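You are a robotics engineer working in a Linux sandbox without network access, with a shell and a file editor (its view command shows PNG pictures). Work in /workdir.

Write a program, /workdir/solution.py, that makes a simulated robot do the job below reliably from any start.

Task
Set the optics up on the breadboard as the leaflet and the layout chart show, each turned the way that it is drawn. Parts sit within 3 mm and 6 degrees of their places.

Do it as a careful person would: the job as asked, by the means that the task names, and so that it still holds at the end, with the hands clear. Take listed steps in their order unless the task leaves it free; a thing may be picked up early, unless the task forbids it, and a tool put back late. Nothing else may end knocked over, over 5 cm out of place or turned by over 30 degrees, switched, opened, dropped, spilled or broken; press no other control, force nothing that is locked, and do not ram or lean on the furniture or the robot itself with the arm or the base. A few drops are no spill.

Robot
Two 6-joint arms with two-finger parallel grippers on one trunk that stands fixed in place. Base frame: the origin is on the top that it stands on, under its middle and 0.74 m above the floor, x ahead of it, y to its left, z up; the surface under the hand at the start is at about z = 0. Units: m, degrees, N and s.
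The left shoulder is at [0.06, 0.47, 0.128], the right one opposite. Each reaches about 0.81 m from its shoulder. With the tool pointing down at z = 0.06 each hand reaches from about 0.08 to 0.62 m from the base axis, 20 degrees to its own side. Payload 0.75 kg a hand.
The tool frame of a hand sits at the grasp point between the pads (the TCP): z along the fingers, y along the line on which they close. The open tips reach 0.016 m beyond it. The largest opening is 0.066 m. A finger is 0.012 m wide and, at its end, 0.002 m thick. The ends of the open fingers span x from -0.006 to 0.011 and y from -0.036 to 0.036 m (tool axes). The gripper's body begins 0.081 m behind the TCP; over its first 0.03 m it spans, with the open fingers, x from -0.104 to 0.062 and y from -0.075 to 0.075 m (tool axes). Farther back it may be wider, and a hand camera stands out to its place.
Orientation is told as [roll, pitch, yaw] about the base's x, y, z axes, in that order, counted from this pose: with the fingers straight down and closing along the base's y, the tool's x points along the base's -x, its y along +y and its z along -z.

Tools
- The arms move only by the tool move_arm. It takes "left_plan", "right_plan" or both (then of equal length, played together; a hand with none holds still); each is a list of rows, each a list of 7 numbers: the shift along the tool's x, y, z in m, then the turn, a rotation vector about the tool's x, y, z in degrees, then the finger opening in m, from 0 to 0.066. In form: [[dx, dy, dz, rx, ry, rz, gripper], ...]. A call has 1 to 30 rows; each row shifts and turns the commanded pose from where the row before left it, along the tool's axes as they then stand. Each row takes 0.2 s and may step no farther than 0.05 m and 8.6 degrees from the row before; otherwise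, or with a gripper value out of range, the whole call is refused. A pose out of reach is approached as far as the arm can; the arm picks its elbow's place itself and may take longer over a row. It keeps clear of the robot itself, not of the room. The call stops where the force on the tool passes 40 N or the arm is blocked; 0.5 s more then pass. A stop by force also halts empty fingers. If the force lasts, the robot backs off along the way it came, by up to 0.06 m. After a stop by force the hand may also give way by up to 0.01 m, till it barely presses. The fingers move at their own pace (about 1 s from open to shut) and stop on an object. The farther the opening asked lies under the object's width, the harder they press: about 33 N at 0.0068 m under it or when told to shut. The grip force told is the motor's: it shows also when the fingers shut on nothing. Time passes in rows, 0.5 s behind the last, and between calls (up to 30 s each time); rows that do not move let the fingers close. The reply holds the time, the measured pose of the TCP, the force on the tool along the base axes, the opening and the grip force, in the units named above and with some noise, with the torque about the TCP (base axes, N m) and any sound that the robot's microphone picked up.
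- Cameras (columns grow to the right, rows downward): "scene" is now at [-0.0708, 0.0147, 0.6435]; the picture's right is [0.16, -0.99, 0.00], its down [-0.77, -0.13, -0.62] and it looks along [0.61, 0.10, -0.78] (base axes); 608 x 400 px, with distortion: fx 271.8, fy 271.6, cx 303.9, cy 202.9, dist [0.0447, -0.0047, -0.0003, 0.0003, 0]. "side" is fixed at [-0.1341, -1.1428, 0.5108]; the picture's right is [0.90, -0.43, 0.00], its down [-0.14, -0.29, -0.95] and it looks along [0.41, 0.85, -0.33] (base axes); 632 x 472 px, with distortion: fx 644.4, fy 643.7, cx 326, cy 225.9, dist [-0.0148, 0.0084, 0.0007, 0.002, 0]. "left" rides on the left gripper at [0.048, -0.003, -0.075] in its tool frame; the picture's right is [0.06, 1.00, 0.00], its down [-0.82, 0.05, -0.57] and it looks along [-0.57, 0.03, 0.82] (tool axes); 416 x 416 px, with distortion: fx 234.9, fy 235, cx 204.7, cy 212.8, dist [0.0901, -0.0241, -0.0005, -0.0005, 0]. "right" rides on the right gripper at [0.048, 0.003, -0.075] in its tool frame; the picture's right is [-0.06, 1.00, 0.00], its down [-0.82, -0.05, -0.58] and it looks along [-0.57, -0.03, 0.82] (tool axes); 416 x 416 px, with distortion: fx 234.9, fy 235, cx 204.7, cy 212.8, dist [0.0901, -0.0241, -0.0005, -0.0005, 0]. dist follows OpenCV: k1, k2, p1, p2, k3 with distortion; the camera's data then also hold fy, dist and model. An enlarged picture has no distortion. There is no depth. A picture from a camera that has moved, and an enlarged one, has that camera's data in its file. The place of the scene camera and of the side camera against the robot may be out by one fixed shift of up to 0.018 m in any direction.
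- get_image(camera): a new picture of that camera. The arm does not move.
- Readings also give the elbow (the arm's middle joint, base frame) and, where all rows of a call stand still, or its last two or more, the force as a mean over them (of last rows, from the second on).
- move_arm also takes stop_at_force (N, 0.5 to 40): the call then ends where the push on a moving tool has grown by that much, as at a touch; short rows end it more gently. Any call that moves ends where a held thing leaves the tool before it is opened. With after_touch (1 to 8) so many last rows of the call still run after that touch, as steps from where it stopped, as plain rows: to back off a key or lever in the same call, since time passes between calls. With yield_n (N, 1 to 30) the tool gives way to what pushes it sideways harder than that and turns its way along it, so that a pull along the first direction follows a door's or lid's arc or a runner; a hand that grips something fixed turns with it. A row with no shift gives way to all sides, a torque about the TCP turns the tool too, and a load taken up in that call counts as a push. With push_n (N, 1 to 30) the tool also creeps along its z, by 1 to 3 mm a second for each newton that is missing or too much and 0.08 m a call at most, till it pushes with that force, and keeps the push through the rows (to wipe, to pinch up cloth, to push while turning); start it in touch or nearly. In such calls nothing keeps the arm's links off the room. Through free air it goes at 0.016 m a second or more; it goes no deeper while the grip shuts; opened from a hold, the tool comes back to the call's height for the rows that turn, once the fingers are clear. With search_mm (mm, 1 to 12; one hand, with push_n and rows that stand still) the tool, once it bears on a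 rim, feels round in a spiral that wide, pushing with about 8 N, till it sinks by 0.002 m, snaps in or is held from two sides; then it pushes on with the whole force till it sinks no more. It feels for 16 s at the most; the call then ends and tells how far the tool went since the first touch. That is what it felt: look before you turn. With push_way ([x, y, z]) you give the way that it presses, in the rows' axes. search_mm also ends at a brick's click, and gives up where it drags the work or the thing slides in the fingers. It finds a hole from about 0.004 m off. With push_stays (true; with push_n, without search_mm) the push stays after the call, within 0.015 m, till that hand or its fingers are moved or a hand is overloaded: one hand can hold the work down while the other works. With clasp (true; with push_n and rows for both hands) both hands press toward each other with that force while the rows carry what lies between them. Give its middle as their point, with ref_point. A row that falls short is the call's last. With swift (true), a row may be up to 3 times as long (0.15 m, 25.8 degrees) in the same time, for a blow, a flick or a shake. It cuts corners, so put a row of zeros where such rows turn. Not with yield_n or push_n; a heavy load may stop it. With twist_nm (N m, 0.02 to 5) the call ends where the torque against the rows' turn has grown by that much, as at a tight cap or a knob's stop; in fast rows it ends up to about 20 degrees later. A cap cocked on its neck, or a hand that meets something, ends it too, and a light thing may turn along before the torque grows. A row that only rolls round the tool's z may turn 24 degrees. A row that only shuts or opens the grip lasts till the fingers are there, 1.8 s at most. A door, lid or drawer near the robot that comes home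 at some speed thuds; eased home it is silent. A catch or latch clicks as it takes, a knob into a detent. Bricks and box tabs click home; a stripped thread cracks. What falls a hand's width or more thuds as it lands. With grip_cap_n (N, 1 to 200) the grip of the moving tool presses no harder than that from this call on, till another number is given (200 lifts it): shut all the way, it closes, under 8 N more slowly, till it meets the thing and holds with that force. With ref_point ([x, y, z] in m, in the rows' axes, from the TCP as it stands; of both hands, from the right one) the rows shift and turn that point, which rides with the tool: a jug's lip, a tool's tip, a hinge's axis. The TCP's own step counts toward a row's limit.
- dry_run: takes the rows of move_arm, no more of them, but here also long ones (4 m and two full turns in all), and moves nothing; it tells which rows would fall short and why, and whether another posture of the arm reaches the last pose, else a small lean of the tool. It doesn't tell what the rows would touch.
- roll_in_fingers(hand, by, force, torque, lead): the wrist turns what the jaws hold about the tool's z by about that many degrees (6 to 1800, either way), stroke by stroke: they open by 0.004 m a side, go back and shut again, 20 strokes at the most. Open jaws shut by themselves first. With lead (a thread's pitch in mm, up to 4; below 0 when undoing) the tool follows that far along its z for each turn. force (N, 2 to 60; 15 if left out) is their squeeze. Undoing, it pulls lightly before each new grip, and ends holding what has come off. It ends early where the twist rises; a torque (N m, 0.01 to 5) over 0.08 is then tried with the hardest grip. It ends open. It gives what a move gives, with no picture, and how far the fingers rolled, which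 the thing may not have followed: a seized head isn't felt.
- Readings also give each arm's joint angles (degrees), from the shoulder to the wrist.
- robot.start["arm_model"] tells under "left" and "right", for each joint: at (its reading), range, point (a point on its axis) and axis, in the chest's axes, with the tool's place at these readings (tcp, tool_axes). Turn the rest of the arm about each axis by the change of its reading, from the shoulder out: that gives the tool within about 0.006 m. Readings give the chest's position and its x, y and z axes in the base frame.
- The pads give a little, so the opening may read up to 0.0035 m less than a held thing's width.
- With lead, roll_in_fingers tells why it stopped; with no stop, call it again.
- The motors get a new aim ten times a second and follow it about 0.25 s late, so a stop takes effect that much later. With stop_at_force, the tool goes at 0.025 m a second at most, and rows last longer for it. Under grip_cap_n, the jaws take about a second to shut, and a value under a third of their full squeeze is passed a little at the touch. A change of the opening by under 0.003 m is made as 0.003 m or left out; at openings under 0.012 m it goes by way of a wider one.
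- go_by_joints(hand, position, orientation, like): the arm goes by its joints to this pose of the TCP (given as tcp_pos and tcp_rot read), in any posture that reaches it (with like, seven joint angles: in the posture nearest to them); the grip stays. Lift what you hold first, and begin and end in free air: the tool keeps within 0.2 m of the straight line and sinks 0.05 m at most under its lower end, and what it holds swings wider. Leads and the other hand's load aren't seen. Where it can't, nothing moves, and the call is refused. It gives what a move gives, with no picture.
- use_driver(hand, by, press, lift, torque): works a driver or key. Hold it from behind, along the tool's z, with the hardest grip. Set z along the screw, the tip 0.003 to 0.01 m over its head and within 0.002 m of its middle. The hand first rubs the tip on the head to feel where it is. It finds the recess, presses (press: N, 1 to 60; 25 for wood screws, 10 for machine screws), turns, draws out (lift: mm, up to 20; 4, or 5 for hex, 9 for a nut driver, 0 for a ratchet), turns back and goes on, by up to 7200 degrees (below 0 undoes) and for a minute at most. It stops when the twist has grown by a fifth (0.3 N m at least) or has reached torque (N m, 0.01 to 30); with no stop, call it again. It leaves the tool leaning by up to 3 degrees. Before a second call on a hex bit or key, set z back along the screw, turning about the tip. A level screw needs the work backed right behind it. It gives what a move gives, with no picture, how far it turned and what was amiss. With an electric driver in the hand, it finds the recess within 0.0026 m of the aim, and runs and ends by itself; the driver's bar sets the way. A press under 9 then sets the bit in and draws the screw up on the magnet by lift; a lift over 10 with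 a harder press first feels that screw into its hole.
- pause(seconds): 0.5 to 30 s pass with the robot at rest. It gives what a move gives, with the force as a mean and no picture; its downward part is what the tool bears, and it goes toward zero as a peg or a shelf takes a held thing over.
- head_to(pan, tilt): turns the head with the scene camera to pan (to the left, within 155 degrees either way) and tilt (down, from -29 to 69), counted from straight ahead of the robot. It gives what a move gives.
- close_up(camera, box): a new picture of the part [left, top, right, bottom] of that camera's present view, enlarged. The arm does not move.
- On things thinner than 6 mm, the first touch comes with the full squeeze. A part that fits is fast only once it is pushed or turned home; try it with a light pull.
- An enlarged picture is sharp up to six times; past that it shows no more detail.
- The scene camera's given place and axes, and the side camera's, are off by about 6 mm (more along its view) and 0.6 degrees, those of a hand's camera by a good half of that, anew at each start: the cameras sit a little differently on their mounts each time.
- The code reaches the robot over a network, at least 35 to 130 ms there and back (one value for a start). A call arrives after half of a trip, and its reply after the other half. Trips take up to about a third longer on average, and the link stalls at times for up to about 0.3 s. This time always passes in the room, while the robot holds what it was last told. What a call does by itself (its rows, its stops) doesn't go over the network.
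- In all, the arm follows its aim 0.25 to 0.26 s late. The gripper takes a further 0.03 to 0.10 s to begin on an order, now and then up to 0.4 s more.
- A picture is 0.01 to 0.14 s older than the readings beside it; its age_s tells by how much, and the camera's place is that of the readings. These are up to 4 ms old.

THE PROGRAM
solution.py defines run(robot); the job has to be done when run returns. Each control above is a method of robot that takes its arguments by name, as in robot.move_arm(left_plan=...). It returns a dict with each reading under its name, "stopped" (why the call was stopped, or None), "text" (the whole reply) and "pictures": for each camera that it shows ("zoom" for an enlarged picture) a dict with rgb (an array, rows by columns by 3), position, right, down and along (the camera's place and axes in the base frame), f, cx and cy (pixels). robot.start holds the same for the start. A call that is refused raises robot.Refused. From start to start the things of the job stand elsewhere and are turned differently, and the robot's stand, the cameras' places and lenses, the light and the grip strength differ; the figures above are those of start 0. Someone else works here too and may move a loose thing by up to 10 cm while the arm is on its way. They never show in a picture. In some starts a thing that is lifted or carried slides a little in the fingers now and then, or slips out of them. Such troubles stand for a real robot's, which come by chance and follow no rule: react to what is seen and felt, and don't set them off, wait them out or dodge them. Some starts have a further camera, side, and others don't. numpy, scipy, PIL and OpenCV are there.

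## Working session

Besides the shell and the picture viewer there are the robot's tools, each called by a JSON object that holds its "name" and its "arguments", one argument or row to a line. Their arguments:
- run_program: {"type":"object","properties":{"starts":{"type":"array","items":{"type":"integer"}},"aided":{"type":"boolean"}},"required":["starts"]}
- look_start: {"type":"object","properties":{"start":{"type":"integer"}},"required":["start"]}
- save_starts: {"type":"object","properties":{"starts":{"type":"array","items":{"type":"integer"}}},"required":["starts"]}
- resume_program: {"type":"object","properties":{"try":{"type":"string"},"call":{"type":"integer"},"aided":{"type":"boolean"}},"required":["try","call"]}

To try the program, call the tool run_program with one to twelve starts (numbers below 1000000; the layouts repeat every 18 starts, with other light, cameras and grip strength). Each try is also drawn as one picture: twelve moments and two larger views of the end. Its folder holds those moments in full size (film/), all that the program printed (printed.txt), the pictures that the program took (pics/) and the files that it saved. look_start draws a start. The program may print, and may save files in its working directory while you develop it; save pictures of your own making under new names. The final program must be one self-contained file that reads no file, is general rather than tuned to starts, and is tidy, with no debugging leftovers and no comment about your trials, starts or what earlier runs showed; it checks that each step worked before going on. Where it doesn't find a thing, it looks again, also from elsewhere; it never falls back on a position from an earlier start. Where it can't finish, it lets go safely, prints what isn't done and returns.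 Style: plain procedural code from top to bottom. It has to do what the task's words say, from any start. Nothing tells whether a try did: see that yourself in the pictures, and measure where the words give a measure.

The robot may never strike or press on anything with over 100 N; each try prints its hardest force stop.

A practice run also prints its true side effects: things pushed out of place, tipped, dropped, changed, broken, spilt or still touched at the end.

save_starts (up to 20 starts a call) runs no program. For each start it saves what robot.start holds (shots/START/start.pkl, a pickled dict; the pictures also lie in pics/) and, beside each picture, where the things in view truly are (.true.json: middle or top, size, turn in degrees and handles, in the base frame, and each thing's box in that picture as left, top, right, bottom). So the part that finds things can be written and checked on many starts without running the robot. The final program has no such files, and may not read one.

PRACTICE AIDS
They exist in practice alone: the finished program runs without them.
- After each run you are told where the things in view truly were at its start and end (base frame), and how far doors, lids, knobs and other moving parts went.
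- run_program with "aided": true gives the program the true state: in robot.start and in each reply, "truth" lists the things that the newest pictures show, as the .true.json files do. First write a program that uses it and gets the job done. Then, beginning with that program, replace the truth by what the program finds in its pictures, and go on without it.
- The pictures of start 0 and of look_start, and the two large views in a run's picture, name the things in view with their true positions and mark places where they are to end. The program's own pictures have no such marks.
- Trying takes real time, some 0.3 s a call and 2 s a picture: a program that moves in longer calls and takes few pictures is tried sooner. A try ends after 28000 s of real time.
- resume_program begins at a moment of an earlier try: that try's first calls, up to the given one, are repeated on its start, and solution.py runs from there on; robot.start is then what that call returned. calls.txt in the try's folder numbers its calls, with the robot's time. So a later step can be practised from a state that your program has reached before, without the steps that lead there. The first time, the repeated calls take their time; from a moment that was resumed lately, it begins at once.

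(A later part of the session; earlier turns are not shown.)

```bash
cd /workdir; cat src/j_act.py
```

```text
from i_plan import *


# ------------------------------------------------------------------------------------- picking and placing

def look_again(rig, arm, part):
    """Finds a resting part in the picture of the hand that hovers near it, or gives it up as lost."""
    others = known_things(rig, part)
    view = hand_view(rig, arm, middle_of(part), 0.06)
    seen = refine(rig, part, view, others, 0.003)
    seen = orient(rig, polish(rig, seen, view, others, 12 if seen['share'] < 0.6 else 0), [view], others)
    if seen['share'] < 0.45:
        spot, part['T'] = middle_of(part)[None, :2], None
        fits = search(rig, view, [part['kind']], spot, 0.03, True)
        seen = by_score([seen, *[thing for thing in fits if stands_free(thing, others)]])[0]
    found = convincing(seen)
    part.update(T=seen['T'] if found else None, mark=None)
    TRACE('look', view, seen, others)
    if not found:
        raise Mishap(f"the {part['kind']} is not where it was")
    return view


def held_pose(arm):
    return tool_now(arm) @ arm['grip']


def fit_held(rig, arm, views, slide, doubt):
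    """Fits the held part, beginning with this slide from its last grip; doubt is in millimetres and degrees."""
    grip = shift(*FINGERTIP) @ nudge(np.array(slide, float)) @ shift(*-FINGERTIP) @ arm['grip']
    from_tips = np.kron(np.eye(2), grip[:3, :3])
    from_tips[:3, 3:] = np.cross(np.eye(3), FINGERTIP - grip[:3, 3]).T @ grip[:3, :3]
    stiffness = from_tips.T @ np.diag(4 / (doubt * np.r_[[MM] * 3, np.radians([1] * 3)]) ** 2) @ from_tips
    T = views[0]['tool'] @ grip
    reaches = np.geomspace(0.002 * pixels_per_metre(views[0], carry(views[0]['tool'], FINGERTIP)), 1.7, 9)
    thing = fit(dict(arm['held'], T=T), views, [], reaches, (T, stiffness))
    verdicts = [judge(rig, thing, view, []) for view in views]
    return dict(verdicts[0], score=sum(verdict['score'] for verdict in verdicts),
                slide=gap(shift(*FINGERTIP), inverse(views[0]['tool']) @ thing['T'] @ inverse(arm['grip']) @ shift(*FINGERTIP)))


def measure_grip(rig, arm, views):
    """Finds how the part sits between the fingers: as before, unless the pictures clearly show that it has slid."""
    check_held(arm)
    loose, roll = np.array([3, 1, 3, 4, 8, 4]), arm['grip'][:3, 0]
    steady = fit_held(rig, arm, views, [0] * 6, np.full(6, 0.4))
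    turns = lattice(spread(0.09, 0.09), spread(0.18, 0.09)) if len(views) > 1 else np.zeros((1, 2))
    slid = by_score(fit_held(rig, arm, views, [0, 0, 0, *(a * roll + (0, b, 0))], loose) for a, b in turns)[0]
    if slid['share'] < 0.8 * arm['clearest']:
        slides = lattice(spread(0.008, 0.004), (0,), (-0.001, 0.004, 0.009), (0,), spread(0.36, 0.18), (0,))
        slid = by_score([slid, *[fit_held(rig, arm, views, slide, loose) for slide in slides]])[0]
        slid = by_score([slid, fit_held(rig, arm, views, slid['slide'], loose)])[0]
    seen = slid if slid['score'] > steady['score'] + 5 else steady
    TRACE('grip', views, seen, [], gap(arm['grip'], inverse(views[0]['tool']) @ seen['T']), gap(seen['T'], slid['T']), round(slid['score'] - steady['score']))
    if seen['share'] > 0.35:
        arm.update(grip=inverse(views[0]['tool']) @ seen['T'], clearest=max(seen['share'], 0.55))


def bench_drift(rig, view, point, hidden_by):
    """The small shift by which the bench near a point shows elsewhere than the arm's calibration expects."""
    about = np.eye(6)
    about[:3, 3:] = np.cross(np.eye(3), point).T
    stiffness = about.T @ np.diag(4 / np.r_[0.002, 0.002, 0.001, np.radians([0.2] * 3)] ** 2) @ about
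    reaches = np.geomspace(0.003 * pixels_per_metre(view, point), 2, 6)
    bench = fit(body('bench', np.eye(4)), [view], hidden_by, reaches, (np.eye(4), stiffness))
    drift = carry(bench['T'], point) - point
    TRACE('bench', view, bench, hidden_by, np.r_[drift, 0, 0, 0])
    return shift(*drift * (bench['share'] > 0.2))


def check_held(arm):
    if arm['held'] and arm['width'] < 0.004:
        part, arm['held'] = arm['held'], None
        part['T'], arm['opening'] = None, WIDEST
        raise Mishap(f"the {part['kind']} has slipped out of the fingers")


def safe_opening(rig, part, tool, width):
    """The opening that leaves the most room, to the part on the inside and to all else on the outside."""
    margins = np.array([0.011, 0.009, 0.007, 0.0055, 0.004, 0.003])
    openings = np.minimum(width + 2 * margins, WIDEST)
    room = hand_room(np.repeat([tool], len(margins), axis=0), openings, np.zeros((2, 3)), surroundings(rig, part))
    return openings[np.exp(-np.c_[room + 0.0015, margins] / 0.002).sum(1).argmin()]


def let_go(rig, arm, part, width):
    """Eases the arm, opens the fingers and draws them back."""
    here = tool_now(arm)
    send(rig, arm, [aim_for(arm['q'], arm['q'])])
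    arm['held'] = None
    set_fingers(rig, arm, safe_opening(rig, part, here, width))
    glide(rig, arm, here @ shift(z=-STAND_BACK))


def widen(rig, arm):
    """Opens the fingers fully, to clear the camera's view, if there is room for that."""
    if clearances(hand_points(tool_now(arm)[None], WIDEST), BALLS[:, 3], surroundings(rig)).min() > 0.004:
        set_fingers(rig, arm, WIDEST)


def approach(rig, arm, part, grasp, width):
    """Brings the open fingers round the part, with a look at it before each stretch. Returns the tool's target."""
    expected = part['T']
    travel(rig, arm, joints_for(arm, expected @ grasp @ shift(z=-STAND_BACK)))
    for back, sideways, upward in ((0.03, 0.0025, 0.005), (0, 0.0013, 0.002)):
        look_again(rig, arm, part)
        part['T'] = min(twins(part['kind'], part['T']), key=lambda T: length(gap(expected, T)[3:]))
        if mismatch(part['kind'], expected, part['T']) > 0.007:
            raise Mishap(f"the {part['kind']} has moved")
        target = part['T'] @ grasp @ shift(z=-back)
        if back:
            set_fingers(rig, arm, safe_opening(rig, part, part['T'] @ grasp, width))
        arm['attempt'] = part['T'] @ grasp
        glide(rig, arm, target)
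        TRACE('glide', gap(target, tool_now(arm)))
        settle(rig, arm, FINGERTIP, carry(target, FINGERTIP), sideways, upward)
    TRACE('settled', gap(target, tool_now(arm)))
    if length(carry(target, FINGERTIP) - carry(tool_now(arm), FINGERTIP)) > 0.0045:
        raise Mishap(f"the fingers did not get to the {part['kind']}")
    return target


def pick(rig, move):
    part, arm = move['part'], move['arm']
    park(rig, other_arm(rig, arm['hand']))
    target = approach(rig, arm, part, move['grasp'], move['width'])
    set_fingers(rig, arm, 0)
    TRACE('shut', round(arm['width'] - move['width'], 4))
    if not -0.005 < arm['width'] - move['width'] < 0.003:
        let_go(rig, arm, part, max(arm['width'], move['width']))
        raise Mishap(f"the fingers missed the {part['kind']}")
    here = tool_now(arm)
    off_centre = carry(inverse(here), carry(target, FINGERTIP))[1]
    arm.update(held=part, grip=shift(y=-off_centre) @ inverse(here) @ part['T'], goal=move['goal'], clearest=0.55,
               jams=0)
    for step in way_out(part['kind'], part['T'], surroundings(rig, part)):
        glide(rig, arm, shift(*step) @ here)
    measure_grip(rig, arm, [hand_view(rig, arm, carry(held_pose(arm), part['model']['centre']), 0.055)])
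    arm['attempt'] = None


def sight_seat(rig, arm, T, depth):
    """Measures where exactly the seat is, from over it, and the grip, with the hand camera and the scene camera."""
    part, mouth = dict(arm['held'], T=held_pose(arm)), T[:3, 3] + (0, 0, depth)
    view = hand_view(rig, arm, (middle_of(part) + mouth) / 2, 0.07)
    drift = bench_drift(rig, view, mouth, [part, *known_parts(rig, arm['held'])]) if depth else np.eye(4)
    afar = scene_view(rig, middle_of(part), 0.06)
    screens = [*view['screens'], body('palm', view['tool']), *known_things(rig, arm['held'])]
    TRACE('afar', afar, mouth, screens, part)
    measure_grip(rig, arm, [view, dict(afar, T=drift @ afar['T'], screens=screens)])
    return drift @ T


def sink(rig, arm, mouth, beyond, slack):
    """Lowers the held part's foot by the shoulder, and steers it by the wrist, till it is so far below the mouth."""
    pushed = 0.0
    for _ in range(16):
        height = held_pose(arm)[2, 3] - mouth[2]
        turns, aside, radius = fine_turns(arm, arm['grip'][:3, 3], mouth)
        TRACE('sink', round(height * 1e3, 1), round(aside * 1e3, 1), np.degrees(turns[1:]).round(2).tolist(), round(pushed * 1e3))
        if height < -beyond or pushed > 0.016:
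            break
        on_course = aside < slack + 0.2 * max(height, 0)
        step = max(0.0035, height - 0.003) * (on_course and pushed < 0.009)
        pushed += (height < 0.002) * max(step, 0.0015)
        trim(rig, arm, step / radius, 0.7 * turns[1:] * (aside > slack / 2))
    return height < -beyond


def seat_part(rig, arm, T, depth):
    """Takes the held part from over its seat into it. Tells whether it got there."""
    seat = sight_seat(rig, arm, T, depth)
    rim = 0.005 if arm['held']['kind'] == 'shield' and depth else depth
    for height in sorted({depth + 0.009, rim + 0.009}, reverse=True):
        glide(rig, arm, shift(z=height) @ seat @ inverse(arm['grip']))
        TRACE('glide', gap(shift(z=height) @ seat, held_pose(arm)))
    if not depth:
        sink(rig, arm, seat[:3, 3], -0.0015, 0.004)
        return True
    seat = sight_seat(rig, arm, T, depth)
    if not sink(rig, arm, seat[:3, 3] + (0, 0, rim), 0.003, 0.001):
        return False
    if held_pose(arm)[2, 3] - seat[2, 3] > 0.004:
        glide(rig, arm, shift(z=-0.001) @ seat @ inverse(arm['grip']), 0.008)
        TRACE('down', gap(seat, held_pose(arm)))
    for _ in range(3):
        if held_pose(arm)[2, 3] - seat[2, 3] > 0.002:
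            trim(rig, arm, np.radians(0.4), (0, 0))
    return held_pose(arm)[2, 3] - seat[2, 3] < 0.0035


def measure_seated(rig, arm, part, view):
    """Measures a part against the bench, in the hand's view of it and in the scene camera's."""
    back = inverse(bench_drift(rig, view, middle_of(part), known_parts(rig)))
    park(rig, arm)
    views, T = [dict(view, T=back @ view['T']), scene_view(rig, middle_of(part), 0.06)], back @ part['T']
    part['T'] = fit(dict(part, T=T), views, known_things(rig, part), (4, 3, 2, 2, 1.5), near(T, 0.003, 2, 3))['T']


def place(rig, arm, T):
    part = arm['held']
    depth = seat_depth(part['kind'], T)
    travel(rig, arm, joints_for(arm, shift(z=depth + LIFT) @ T @ inverse(arm['grip'])))
    arm['attempt'] = T @ inverse(arm['grip'])
    for _ in range(3):
        if seat_part(rig, arm, T, depth):
            break
        glide(rig, arm, shift(z=depth + 0.025 + T[2, 3] - held_pose(arm)[2, 3]) @ tool_now(arm))
    else:
        arm['jams'] += 1
        raise Mishap(f"the {part['kind']} does not go in")
    part.update(T=T, mark=None)
    let_go(rig, arm, part, arm['width'] + 0.001)
    widen(rig, arm)
    view = look_again(rig, arm, part)
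    arm['attempt'] = None
    TRACE('handsaw', gap(T, part['T']))
    if depth:
        measure_seated(rig, arm, part, view)
    TRACE('placed', gap(T, part['T']))


def set_down(rig, arm):
    """Sets the part in the hand down at its goal, or on the way there."""
    check_held(arm)
    move = plan(rig, arm['held'], arm['goal'], arm)
    if move['cost'] == np.inf:
        raise Mishap(f"the {arm['held']['kind']} cannot be set down")
    TRACE('carry', move)
    place(rig, arm, move['T'])


def push_clear(rig, part):
    """Pushes a part that cannot be pinched where it lies into the open, and finds it again."""
    arm, tool, step = plan_push(rig, part)
    TRACE('push', part['kind'], arm['hand'], step * 1e3)
    park(rig, other_arm(rig, arm['hand']))
    set_fingers(rig, arm, 0)
    travel(rig, arm, joints_for(arm, tool @ shift(z=-STAND_BACK)))
    lead, part['T'] = dict(part, T=shift(*step) @ part['T'], score=0), None
    for back in (0.02, 0):
        glide(rig, arm, tool @ shift(z=-back))
        settle(rig, arm, FINGERTIP, carry(tool @ shift(z=-back), FINGERTIP), 0.002, 0.003)
    glide(rig, arm, shift(*step) @ tool, 0.005)
    glide(rig, arm, shift(*step - 0.004 * unit(step)) @ tool)
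    glide(rig, arm, tool_now(arm) @ shift(z=-STAND_BACK))
    park(rig, arm)
    examine(rig, lead)


# ------------------------------------------------------------------------------------------------- the job

def get_bearings(rig):
    """Finds the board and the fixtures, and learns where the hands truly are."""
    fold_arms(rig)
    find_board(rig)
    view = table_map(rig)
    rig['white']['scene'] = white_level([view])
    find_easels(rig, view)
    for hand, arm in rig['arms'].items():
        rig['white'][hand] = white_level(calibrate(rig, arm))
        park(rig, arm)
    error = np.mean([arm['base'][:2, 3] - arm['given base'][:2, 3] for arm in rig['arms'].values()], axis=0)
    for thing in rig['fixtures']:
        if thing['kind'] in ('mast', 'arm base'):
            thing['T'] = shift(*error) @ thing['T']
    rig['parts'] = [body(goal['kind'], None, mark=None) for goal in GOALS]
    survey(rig, view)


def empty_hands(rig):
    for arm in rig['arms'].values():
        if arm['held']:
            note(rig, rig['robot'].pause(seconds=1))
            set_down(rig, arm)


def advance(rig, goal):
    """Takes stock of the table and makes one move toward the goal, if that is still open."""
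    if not rig['parts']:
        get_bearings(rig)
    SNAP(rig)
    if any(kind not in rig['unfound'] or (goal and kind == goal['kind']) for kind in lost_kinds(rig)):
        survey(rig, table_map(rig))
    review(rig)
    if goal and goal is next_goal(rig):
        move = next_move(rig, goal)
        if move['cost'] == np.inf or move['blocker']:
            push_clear(rig, move['part'])
        else:
            TRACE('move', move)
            pick(rig, move)
            set_down(rig, move['arm'])


def next_goal(rig):
    """The first open goal of the leaflet; within a step, one that gives trouble waits for the others."""
    return min(open_goals(rig), key=lambda goal: (goal['step'], rig['tries'][goal['name']] // 5), default=None)


def attempt(rig, action, *arguments):
    """Carries out an action and tells whether it worked. A hand pose that went wrong is shunned from then on."""
    try:
        action(rig, *arguments)
        return True
    except (Mishap, rig['robot'].Refused) as trouble:
        print(f'Setback: {trouble}.')
        for arm in rig['arms'].values():
            if arm['attempt'] is not None:
                arm.update(failures=[*arm['failures'], arm['attempt']], attempt=None)
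        return False


def withdraw(rig):
    """Sets aside whatever is still in a hand, and takes both hands clear."""
    for arm in rig['arms'].values():
        arm['goal'] = None
    empty_hands(rig)
    park_both(rig)


def run(robot):
    rig = new_rig(robot)
    work(rig)


def work(rig):
    checked = False
    while True:
        goal = next_goal(rig)
        name = goal['name'] if goal else 'last check'
        if (checked and not goal) or rig['tries'][name] >= 15:
            break
        rig['tries'][name] += 1
        checked = attempt(rig, empty_hands) and attempt(rig, advance, goal) and not goal
    any(attempt(rig, withdraw) for _ in range(4))
    left = [goal['name'] for goal in open_goals(rig)]
    print('Not done: ' + '; '.join(left) + '.' if left else 'All parts are set up as the chart shows.')
```

```bash
cd /workdir; cat src/a_geo.py src/b_shapes.py
```

```text
"""Sets the optics up on the breadboard, step by step as the leaflet shows.

The program carries shape models of the bench and of the parts. It fits them to the camera pictures, plans
collision-free pick-and-place moves among them, and checks every move by sight.

Lengths are in metres, except in the model tables, which are in millimetres. Poses are 4 x 4 matrices in the
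frame of the breadboard: the origin is on the table under its middle, x points away from the robot, y to the left.
"""
import re
from collections import Counter
from functools import lru_cache

import cv2
import numpy as np
from scipy import ndimage
from scipy.optimize import least_squares
from scipy.sparse.csgraph import dijkstra
from scipy.spatial import ConvexHull
from scipy.spatial.distance import cdist
from scipy.spatial.transform import Rotation

MM = 0.001


# ---------------------------------------------------------------------------------------------------- poses

def pose(rotation, place=(0, 0, 0)):
    """A pose, or a stack of poses, from rotation matrices and places."""
    T = np.zeros(np.broadcast_shapes(np.shape(rotation)[:-2], np.shape(place)[:-1]) + (4, 4))
    T[..., :3, :3], T[..., :3, 3], T[..., 3, 3] = rotation, place, 1
    return T


def shift(x=0.0, y=0.0, z=0.0):
    return pose(np.eye(3), np.stack(np.broadcast_arrays(x, y, z), -1))


def spin(axis, radians):
    """Rotation matrices about the axis 'x', 'y' or 'z'."""
    k = 'xyz'.index(axis)
    i, j = (k + 1) % 3, (k + 2) % 3
    R = np.zeros(np.shape(radians) + (3, 3))
    R[..., k, k] = 1
    R[..., i, i] = R[..., j, j] = np.cos(radians)
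    R[..., j, i], R[..., i, j] = np.sin(radians), -np.sin(radians)
    return R


def turn(axis, degrees):
    return pose(spin(axis, np.radians(degrees)))


def inverse(T):
    R = np.swapaxes(T[..., :3, :3], -1, -2)
    return pose(R, -(R @ T[..., :3, 3:])[..., 0])


def carry(T, points):
    """The points (a table, or a single one) as the pose or poses carry them."""
    place = T[..., :3, 3] if np.ndim(points) == 1 else T[..., None, :3, 3]
    return points @ np.swapaxes(T[..., :3, :3], -1, -2) + place


def nudge(step):
    """The pose that belongs to a shift and a rotation vector."""
    return pose(Rotation.from_rotvec(step[..., 3:]).as_matrix(), step[..., :3])


def gap(A, B):
    """The shift and the rotation vector that lead from A to B, in the axes of A."""
    D = inverse(A) @ B
    return np.concatenate([D[..., :3, 3], Rotation.from_matrix(D[..., :3, :3]).as_rotvec()], -1)


def length(vectors):
    return np.linalg.norm(vectors, axis=-1)


def unit(vectors):
    return vectors / (length(vectors)[..., None] + 1e-12)


def lattice(*axes):
    """All combinations of the given values, one in each row."""
    return np.stack(np.meshgrid(*axes, indexing='ij'), -1).reshape(-1, len(axes))


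def spread(reach, step):
    """Values from -reach to reach, zero among them."""
    count = round(reach / step)
    return np.arange(-count, count + 1) * step


def directions(count):
    """Unit vectors spread evenly over the sphere."""
    k = np.arange(count) + 0.5
    z, around = 1 - 2 * k / count, k * np.pi * (3 - 5 ** 0.5)
    return np.c_[np.sqrt(1 - z * z) * np.cos(around), np.sqrt(1 - z * z) * np.sin(around), z]


def heading(way):
    """Poses whose z axis points along the given directions."""
    return pose(spin('z', np.arctan2(way[..., 1], way[..., 0])) @ spin('y', np.arccos(unit(way)[..., 2])))


def stack(poses):
    return poses.reshape(-1, 4, 4)
from a_geo import *


# --------------------------------------------------------------------------------------------------- shapes
# A model is made of pieces: convex solids, and flat marks that are painted on them.

FAR = 0.06


def solid(corners, paint):
    return dict(points=np.array(corners, float) * MM, paint=paint, facing=None)


def box(centre, size, paint, chamfer=0.0):
    signs = lattice((-1, 1), (-1, 1), (-1, 1))
    corners = np.concatenate([signs * (np.array(size) / 2 - chamfer * (1 - row)) for row in np.eye(3)])
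    return solid(np.unique(corners, axis=0) + centre, paint)


def circle(axis, centre, diameter, sides):
    angles = np.arange(sides) * 2 * np.pi / sides
    radius = diameter / 2 * (1 + (np.pi / sides) ** 2 / 3)
    rim = np.c_[np.zeros(sides), radius * np.cos(angles), radius * np.sin(angles)]
    return np.roll(rim, 'xyz'.index(axis), axis=1) + centre


def rod(axis, centre, diameter, span, paint, sides=20):
    along = np.eye(3)['xyz'.index(axis)] * span / 2
    rim = circle(axis, centre, diameter, sides)
    return solid(np.r_[rim - along, rim + along], paint)


def mark(outline, facing, paint):
    return dict(points=np.array(outline, float) * MM, paint=paint, facing=np.array(facing, float))


def spot(axis, side, centre, diameter, paint, sides=16):
    return mark(circle(axis, centre, diameter, sides), side * np.eye(3)['xyz'.index(axis)], paint)


def patch(x, y, z, dx, dy, paint):
    corners = [[x + a * dx / 2, y + b * dy / 2, z] for a, b in ((-1, -1), (1, -1), (1, 1), (-1, 1))]
    return mark(corners, (0, 0, 1), paint)


def edges_of(pieces, spacing):
    """Points along all edges, each with the edge's direction and the normals of the faces beside it."""
    lines = []
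    for piece in pieces:
        points, facing = piece['points'], piece['facing']
        if facing is not None:
            lines += [np.r_[a, b, facing, facing] for a, b in zip(points, np.roll(points, -1, 0))]
            continue
        hull = ConvexHull(points)
        normal = hull.equations[:, :3]
        for i, (corners, beside) in enumerate(zip(hull.simplices, hull.neighbors)):
            for c, j in enumerate(beside):
                if j > i and normal[i] @ normal[j] < 0.9999:
                    lines.append(np.r_[points[np.delete(corners, c)].ravel(), normal[i], normal[j]])
    start, end, left, right = np.split(np.array(lines), 4, axis=1)
    count = np.maximum(1, np.round(length(end - start) / spacing)).astype(int)
    k = np.repeat(np.arange(len(count)), count)
    along = np.concatenate([(np.arange(n) + 0.5) / n for n in count])
    bend = (left * right).sum(1)[k]
    painted = bend > 0.99999
    return dict(at=start[k] + along[:, None] * (end - start)[k], way=unit(end - start)[k], left=left[k],
                right=right[k], sharp=painted | (bend < 0.75), lift=left[k] * painted[:, None] * 0.0015,
                weight=(length(end - start) / count / MM)[k])


def skin_of(pieces, spacing):
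    """Points scattered over all faces, each with its normal, its paint and the area that it stands for."""
    random = np.random.default_rng(0)
    at, normal, paint = np.zeros((0, 3)), np.zeros((0, 3)), np.zeros(0, str)
    for piece in pieces:
        points = piece['points']
        if piece['facing'] is None:
            hull = ConvexHull(points)
            triangles, facing = points[hull.simplices], hull.equations[:, :3]
        else:
            triangles = np.stack([points, np.roll(points, 1, 0), 0 * points + points.mean(0)], 1)
            facing = np.tile(piece['facing'], (len(points), 1))
        area = np.cumsum(length(np.cross(triangles[:, 1] - triangles[:, 0], triangles[:, 2] - triangles[:, 0]))) / 2
        k = np.searchsorted(area, np.arange(spacing ** 2 / 2, area[-1], spacing ** 2))
        new = np.einsum('ij,ijk->ik', random.dirichlet(np.ones(3), len(k)), triangles[k])
        keep = np.ones(len(at), bool)
        if piece['facing'] is not None:
            outline = ConvexHull(np.r_[points - 0.002 * piece['facing'], points + 0.002 * piece['facing']])
            keep = (at @ outline.equations[:, :3].T + outline.equations[:, 3]).max(1) > 0
        at, normal = np.r_[at[keep], new], np.r_[normal[keep], facing[k]]
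        paint = np.r_[paint[keep], [piece['paint']] * len(k)]
    return dict(at=at, normal=normal, paint=paint, weight=(spacing / MM) ** 2)


def distance_grid(solids, faces, step):
    """Signed distances to the solids on a grid that reaches FAR beyond them."""
    corners = np.concatenate(solids)
    origin = corners.min(0) - FAR
    grid = np.full(np.ceil((corners.max(0) + FAR - origin) / step).astype(int) + 1, FAR, 'f4')
    for points, planes in zip(solids, faces):
        first = ((points.min(0) - origin) / step).astype(int) - 4
        last = ((points.max(0) - origin) / step).astype(int) + 6
        x, y, z = np.ix_(*[origin[i] + step * np.arange(first[i], last[i]) for i in range(3)])
        block = grid[tuple(map(slice, first, last))]
        away = np.full(block.shape, -FAR)
        for a, b, c, d in planes:
            np.maximum(away, a * x + b * y + (c * z + d), out=away)
        np.minimum(block, away, out=block)
    rough = ndimage.distance_transform_edt(grid > step / 2) * step
    return dict(grid=np.where(rough > 2.5 * step, rough, grid).clip(None, FAR).astype('f4'), origin=origin, step=step)


def build(pieces, spacing=0.002):
    """Everything that seeing and planning need to know about a shape."""
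    solids = [piece['points'] for piece in pieces if piece['facing'] is None]
    faces = [np.unique(ConvexHull(points).equations.round(6) + 0.0, axis=0) for points in solids]
    corners = np.concatenate(solids)
    centre = (corners.min(0) + corners.max(0)) / 2
    middles = np.array([points.mean(0) for points in solids])
    return dict(pieces=pieces, faces=faces, middles=middles, corners=corners, centre=centre,
                radii=np.array([length(points - middle).max() for points, middle in zip(solids, middles)]),
                radius=length(corners - centre).max(), edges=edges_of(pieces, spacing),
                skin=skin_of(pieces, 1.5 * spacing), **distance_grid(solids, faces, spacing))


def distance(model, points):
    """How far points in the model's frame lie outside it, up to FAR."""
    cells = (points - model['origin']) / model['step']
    within = ((cells > 0) & (cells < np.array(model['grid'].shape) - 1)).all(-1)
    away = np.full(within.shape, FAR)
    away[within] = ndimage.map_coordinates(model['grid'], cells[within].T, order=1, prefilter=False)
    return away


def shadowed(model, points, eye):
    """Which points the model's solids hide from the eye, all in the model's frame."""
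    hidden = np.zeros(len(points), bool)
    rays, toward = eye - points, eye - model['middles']
    near = length(toward) ** 2 - (unit(rays) @ toward.T) ** 2 < model['radii'] ** 2
    for i in np.flatnonzero(near.any(0)):
        k, planes = np.flatnonzero(near[:, i] & ~hidden), model['faces'][i]
        slope = rays[k] @ planes[:, :3].T + 1e-12
        t = -(points[k] @ planes[:, :3].T + planes[:, 3] + 1e-4) / slope
        hidden[k] = np.where(slope < 0, t, 0).max(1).clip(0) < np.where(slope > 0, t, 1).min(1).clip(None, 1)
    return hidden
```

```bash
cd /workdir; cat src/c_models.py
```

```text
from b_shapes import *


# -------------------------------------------------------------------------------------- the job and its things

# The leaflet's steps. For each part: its place on the layout chart (mm) and the way that it faces (degrees).
STEPS = [
    [('iris', 100, -40, 90), ('half-wave plate', 100, 30, 90), ('isolator', 100, 100, -90),
     ('fibre collimator', 100, 170, -90)],
    [('lens', 0, -100, 0), ('photodiode', 52, -100, 180), ('mirror', 100, -170, 135), ('mirror', -55, -170, 45)],
    [('quarter-wave plate', -55, 75, 90), ('filter', -55, 125, 90), ('mirror', -55, 175, -90)],
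    [('vapour cell', -55, -8, 90), ('beam dump', -112, -100, 0), ('splitter cube', -55, -100, 0)],
    [('shield', -55, -8, 90)],
]
RINGS = {'iris': 'brass', 'half-wave plate': 'blue', 'quarter-wave plate': 'orange', 'lens': 'white'}
POSTED = [*RINGS, 'fibre collimator', 'photodiode', 'mirror', 'beam dump']
TWO_FACED = [*RINGS, 'filter', 'vapour cell', 'splitter cube', 'shield']
FOUR_SIDED = ['filter', 'vapour cell']
MARKED = ['isolator', 'splitter cube', 'shield']
TRAY_FLOOR = {'isolator': 69.6, 'filter': 64.8, 'splitter cube': 67.7, 'vapour cell': 68.7, 'shield': 67.8}

BOARD, RACK, HOLDER, COLLAR = 12.7, 7.9, 29.1, 21.8
# Post holders: place, height of the plate under them, and the way that the thumbscrew points.
HOLDERS = ([(x, y, BOARD, 1, 0) for x, y in
            ((100, 170), (100, 30), (100, -40), (100, -170), (-55, -170), (-55, 75), (-55, 175))]
           + [(x, -100, BOARD, 0, -1) for x in (52, 0, -112)]
           + [(44 * i, y - 35 * (-1) ** i, RACK, 0, (-1) ** i) for y in (-305, 305) for i in range(-2, 3)])
# Trays: place, height of the rim, size.
TRAYS = [(100, 100, 74.6, 31.4, 46.9, 10), (-55, 125, 69.8, 42, 22, 10), (-55, -100, 72.7, 36, 36.2, 10),
         (-55, -8, 72.8, 33.6, 76.1, 5.2)]
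LABELS = [(71.2, 170.4, 35.4), (71.2, 100.2, 52.7), (71.2, 30.2, 52.7), (71.2, -39.8, 29.8), (64.3, -178, 41.2),
          (48.1, -61.9, 35.4), (0.3, -64, 29.8), (-26.6, -135.8, 29.8), (-83.7, 175.3, 41.2), (-83.7, 74.2, 52.7),
          (-90.7, -174.1, 41.2), (-102.7, 124.4, 41.2), (-102.7, -4.8, 81.8), (-119.7, -64, 29.8)]
BEAM_LINES = [(100.2, 0, 3, 340), (-54.8, 2.5, 3, 345), (22.5, -170, 155, 3), (-31, -100, 162, 3)]


def bench_pieces():
    """The breadboard and the two racks, with their holders, trays and markings."""
    pieces = [box((0, 0, BOARD / 2), (280, 420, BOARD), 'steel', 0.8), box((-55, -8, 66.1), (42.6, 85, 3), 'black')]
    pieces += [box((0, y, RACK / 2), (240, 120, RACK), 'dark', 0.8) for y in (-305, 305)]
    for x, y, z, a, b in HOLDERS:
        pieces += [rod('z', (x, y, z + 2), 30, 4, 'steel'), rod('z', (x, y, z + HOLDER / 2), 24.3, HOLDER, 'black'),
                   spot('z', 1, (x, y, z + HOLDER - 0.3), 13.3, 'hollow'),
                   rod('x' if a else 'y', (x + a * 18.9, y + b * 18.9, z + 17.8), 10.6, 5.3, 'black', 8)]
    for x, y, z, dx, dy, dz in TRAYS:
        pieces += [rod('z', (x, y, BOARD + 1.7), 30.4, 3.4, 'steel'),
                   rod('z', (x, y, (BOARD + z - 6) / 2), 24.3, z - 6 - BOARD, 'steel'),
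                   box((x, y, z - dz / 2), (dx, dy, dz), 'black'), patch(x, y, z, dx - 3.4, dy - 3.4, 'hollow')]
    pieces += [patch(x, y, BOARD, 12, width, 'white') for x, y, width in LABELS]
    pieces += [patch(x, y, BOARD, dx, dy, 'red') for x, y, dx, dy in BEAM_LINES]
    for x, y in lattice(np.arange(-112.5, 113, 25), np.arange(-187.5, 188, 25)):
        uncovered = all(abs(x - a) > 10 or abs(y - b) > width / 2 + 4 for a, b, width in LABELS)
        if uncovered and all(np.hypot(x - holder[0], y - holder[1]) > 18 for holder in HOLDERS):
            pieces.append(spot('z', 1, (x, y, BOARD), 5.15, 'black', 8))
    return pieces


def both_ends(x, z, diameter, paint):
    return [spot('x', side, (side * x, 0, z), diameter, paint) for side in (1, -1)]


def head_pieces(kind):
    """What sits on top of a part's post."""
    if kind in RINGS:
        lever = [rod('z', (0, 0, 83.6), 3.7, 11.2, 'steel', 8)] if kind == 'iris' else []
        return [rod('x', (0, 0, 62.2), 37.1, 11.8, RINGS[kind], 28), box((0, 0, 44), (11.3, 13.2, 4), RINGS[kind]),
                *both_ends(5.9, 62.2, 24, 'glass'), *lever]
    if kind == 'fibre collimator':
        return [box((0, 0, 60.2), (12, 34, 36), 'green', 2.7), rod('x', (8.85, 0, 62), 17.7, 17.7, 'steel'),
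                spot('x', 1, (17.7, 0, 62), 9.7, 'glass'), rod('x', (-7.8, 0, 62), 8.5, 15.6, 'black', 12)]
    if kind == 'photodiode':
        return [box((-2, 0, 62.2), (20, 30, 40), 'red', 2), rod('x', (6.4, 0, 62.2), 21.2, 12.8, 'steel'),
                spot('x', 1, (12.8, 0, 62.2), 11.6, 'black'), rod('z', (-2.9, 0, 86.2), 8.7, 12.6, 'steel', 12)]
    if kind == 'beam dump':
        fins = [rod('x', (x, 0, 62.5), 30.8, 1.9, 'black') for x in range(-11, 10, 5)]
        return [*fins, rod('x', (-2.9, 0, 62.5), 20.5, 25.8, 'black'), rod('x', (13.3, 0, 62.5), 21.5, 7, 'bright'),
                spot('x', 1, (16.8, 0, 62.5), 11.6, 'black'), box((0, 0, 46), (14, 12, 8), 'black')]
    screws = [piece for s in (12, -12) for piece in
              (rod('x', (-22, s, 62 + s), 11.3, 7, 'black', 8), rod('x', (-16, s, 62 + s), 4.8, 5.5, 'brass', 10))]
    return [box((-10.6, 0, 62), (8, 38, 40), 'steel', 1.8), box((-1.6, 0, 63), (7, 36, 36), 'steel', 1.6),
            box((-4.3, 0, 42.5), (19.3, 16, 2), 'steel'), rod('x', (1.4, 0, 62), 28, 3.2, 'black'),
            spot('x', 1, (3, 0, 62), 25.6, 'glass', 20), *screws]


def part_pieces(kind):
    """A part in its own frame: the origin under its foot, z up, x the way that it faces."""
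    if kind in POSTED:
        post = np.concatenate([circle('z', (0, 0, z), width, 20) for z, width in ((0.4, 10.8), (2, 12.4), (43, 12.4))])
        return [solid(post, 'steel'), rod('z', (0, 0, 25), 20.8, 4.4, 'steel'), *head_pieces(kind)]
    if kind == 'isolator':
        arrow = [(-16.9, -2.8), (1.8, -2.8), (1.8, -8.9), (17, 0), (1.8, 8.9), (1.8, 2.8), (-16.9, 2.8)]
        return [box((0, 0, 13), (40, 26, 26), 'yellow', 1.5), rod('x', (0, 0, 13), 12.1, 46, 'steel', 12),
                mark([(x, y, 26) for x, y in arrow], (0, 0, 1), 'black')]
    if kind == 'splitter cube':
        diagonal = [(14, -11.5, 30), (-11.5, 14, 30), (-14, 11.5, 30), (11.5, -14, 30)]
        return [box((0, 0, 15), (30, 30, 30), 'purple', 1.5), mark(diagonal, (0, 0, 1), 'white'),
                *both_ends(15, 15, 16.8, 'black'), *[spot('y', s, (0, 15 * s, 15), 16.8, 'black') for s in (1, -1)]]
    if kind == 'vapour cell':
        caps = [box((x, 0, 14), (8, 28, 28), 'white', 1) for x in (31, -31)]
        return [rod('x', (0, 0, 14), 24.9, 56, 'glass'), *caps, *both_ends(35, 14, 17.6, 'black')]
    if kind == 'filter':
        return [box((0, 0, 18), (16, 36, 36), 'brown', 1.5), *both_ends(8, 18, 23.1, 'glass')]
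    return [box((0, 0, 16.3), (82.8, 40.6, 32.6), 'grey'), *both_ends(41.4, 14, 8.2, 'black'),
            mark(patch(0, 0, 0, 79, 37, 'black')['points'] / MM, (0, 0, -1), 'black')]


def finger_pieces():
    """One finger in the tool's frame, with its tip at y = 0."""
    sections = [(16.5, -1.8, 8.2, 0, 1.4), (-30, -19.3, 17.4, 4.9, 22.4), (-50, -29, 29, 6, 27), (-62, -29, 29, 6, 27)]
    corners = [(x, y, z) for z, x0, x1, y0, y1 in sections for x in (x0, x1) for y in (y0, y1)]
    return [solid(corners, 'black'), box((0, 16.5, -71.5), (40, 23, 19), 'black')]


@lru_cache(None)
def model_of(kind):
    if kind == 'bench':
        return build(bench_pieces(), 0.0025)
    if kind == 'easel':
        corners = [(x, y, z) for x, z in ((0, 0), (160, 265), (193, 0)) for y in (-210, 210)]
        return build([solid(corners, 'white')], 0.006)
    if kind == 'arm base':
        return build([rod('z', (0, 0, 6), 216, 12, 'black'), rod('z', (0, 0, 90), 128, 180, 'black'),
                      box((-120, 0, 35), (130, 130, 70), 'black')], 0.006)
    if kind == 'mast':
        return build([rod('z', (0, 0, 35), 120, 70, 'black'), rod('z', (-20, 0, 300), 104, 600, 'black')], 0.006)
    if kind == 'palm':
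        return build([box((0, 0, -91), (64, 150, 20), 'black'), box((-70, 0, -123), (74, 46, 50), 'black'),
                      box((51, 0, -82), (24, 24, 26), 'black'), rod('z', (0, 0, -170), 84, 140, 'black')], 0.008)
    if kind == 'left finger':
        return build(finger_pieces())
    if kind == 'right finger':
        return build([dict(piece, points=piece['points'] * (1, -1, 1)) for piece in finger_pieces()])
    return build(part_pieces(kind))


def body(kind, T, **more):
    """A thing at a pose."""
    return dict(kind=kind, model=model_of(kind), T=T, **more)


def middle_of(thing):
    return carry(thing['T'], thing['model']['centre'])


def plate_height(points):
    """The height of the table, the racks or the board under the points."""
    x, y = np.abs(points[..., 0]) / MM, np.abs(points[..., 1]) / MM
    return (BOARD * ((x < 140) & (y < 210)) + RACK * ((x < 120) & (np.abs(y - 305) < 60))) * MM


def seat_pose(kind, x, y, facing):
    """The pose of a part that is seated in the holder or tray at this place."""
    z = TRAY_FLOOR.get(kind, (BOARD if abs(y) < 210 else RACK) + HOLDER - COLLAR)
    return shift(x * MM, y * MM, z * MM) @ turn('z', facing)


GOALS = [dict(kind=kind, T=seat_pose(kind, x, y, facing), step=number, name=f'{kind} at ({x}, {y}) mm')
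         for number, step in enumerate(STEPS) for kind, x, y, facing in step]


def twins(kind, T):
    """The poses in which the part looks just as it does in this one."""
    return T @ turn('z', np.array([0, 180] if kind in TWO_FACED else [0]))


def in_place(part, goal):
    """Whether the part is where the goal wants it."""
    if part['T'] is None or part['kind'] != goal['kind']:
        return False
    miss = gap(twins(goal['kind'], goal['T']), part['T'])
    return bool(((length(miss[:, :3]) < 0.003) & (length(miss[:, 3:]) < np.radians(4))).any())


def installed(part):
    return any(in_place(part, goal) for goal in GOALS)


def open_goals(rig):
    return [goal for goal in GOALS if not any(in_place(part, goal) for part in rig['parts'])]


def righted(kind, T):
    """Of the poses in which a part with four like sides looks the same, the one that is most nearly upright."""
    centre = shift(*model_of(kind)['centre'])
    poses = T @ centre @ turn('x', np.arange(0, 360 if kind in FOUR_SIDED else 1, 90)) @ inverse(centre)
    return poses[poses[:, 2, 2].argmax()]


@lru_cache(None)
def rolls_of(kind):
    """The turns about its middle that leave a box-like part's outline as it is, beginning with none."""
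    model, turns = model_of(kind), pose(Rotation.create_group('O').as_matrix())
    size, centre = np.ptp(model['corners'], axis=0), shift(*model['centre'])
    turns = turns[length(np.abs(turns[:, :3, :3]) @ size - size) < MM]
    return centre @ turns[np.argsort(-np.trace(turns, axis1=1, axis2=2))] @ inverse(centre)


@lru_cache(None)
def resting_ways(kind):
    """The directions in a part's frame that can point up when it rests on a flat top, upright first."""
    model = model_of(kind)
    solids = [piece['points'] for piece in model['pieces'] if piece['facing'] is None]
    weight_centre = np.average(model['middles'], axis=0, weights=[ConvexHull(points).volume for points in solids])
    flats, others = -ConvexHull(model['corners']).equations[:, :3], directions(2000)
    flat_height, other_height = [((weight_centre - model['corners']) @ ups.T).max(0) for ups in (flats, others)]
    ways = [np.array([0, 0, 1.0])]
    for i in np.argsort(flat_height):
        steady = flat_height[i] <= other_height[others @ flats[i] > 0.98].min()
        if steady and (kind in POSTED or np.abs(flats[i]).max() > 0.99) and max(flats[i] @ way for way in ways) < 0.97:
            ways.append(flats[i])
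    return np.array(ways)


def rested(kind, ways, facings):
    """Poses of a part with these ways up and these turns, its middle over the origin and its lowest point on z = 0."""
    model = model_of(kind)
    T = stack(turn('z', facings)[None] @ inverse(heading(ways))[:, None]) @ shift(*-model['centre'])
    T[:, 2, 3] -= carry(T, model['corners'])[..., 2].min(1)
    return T
```

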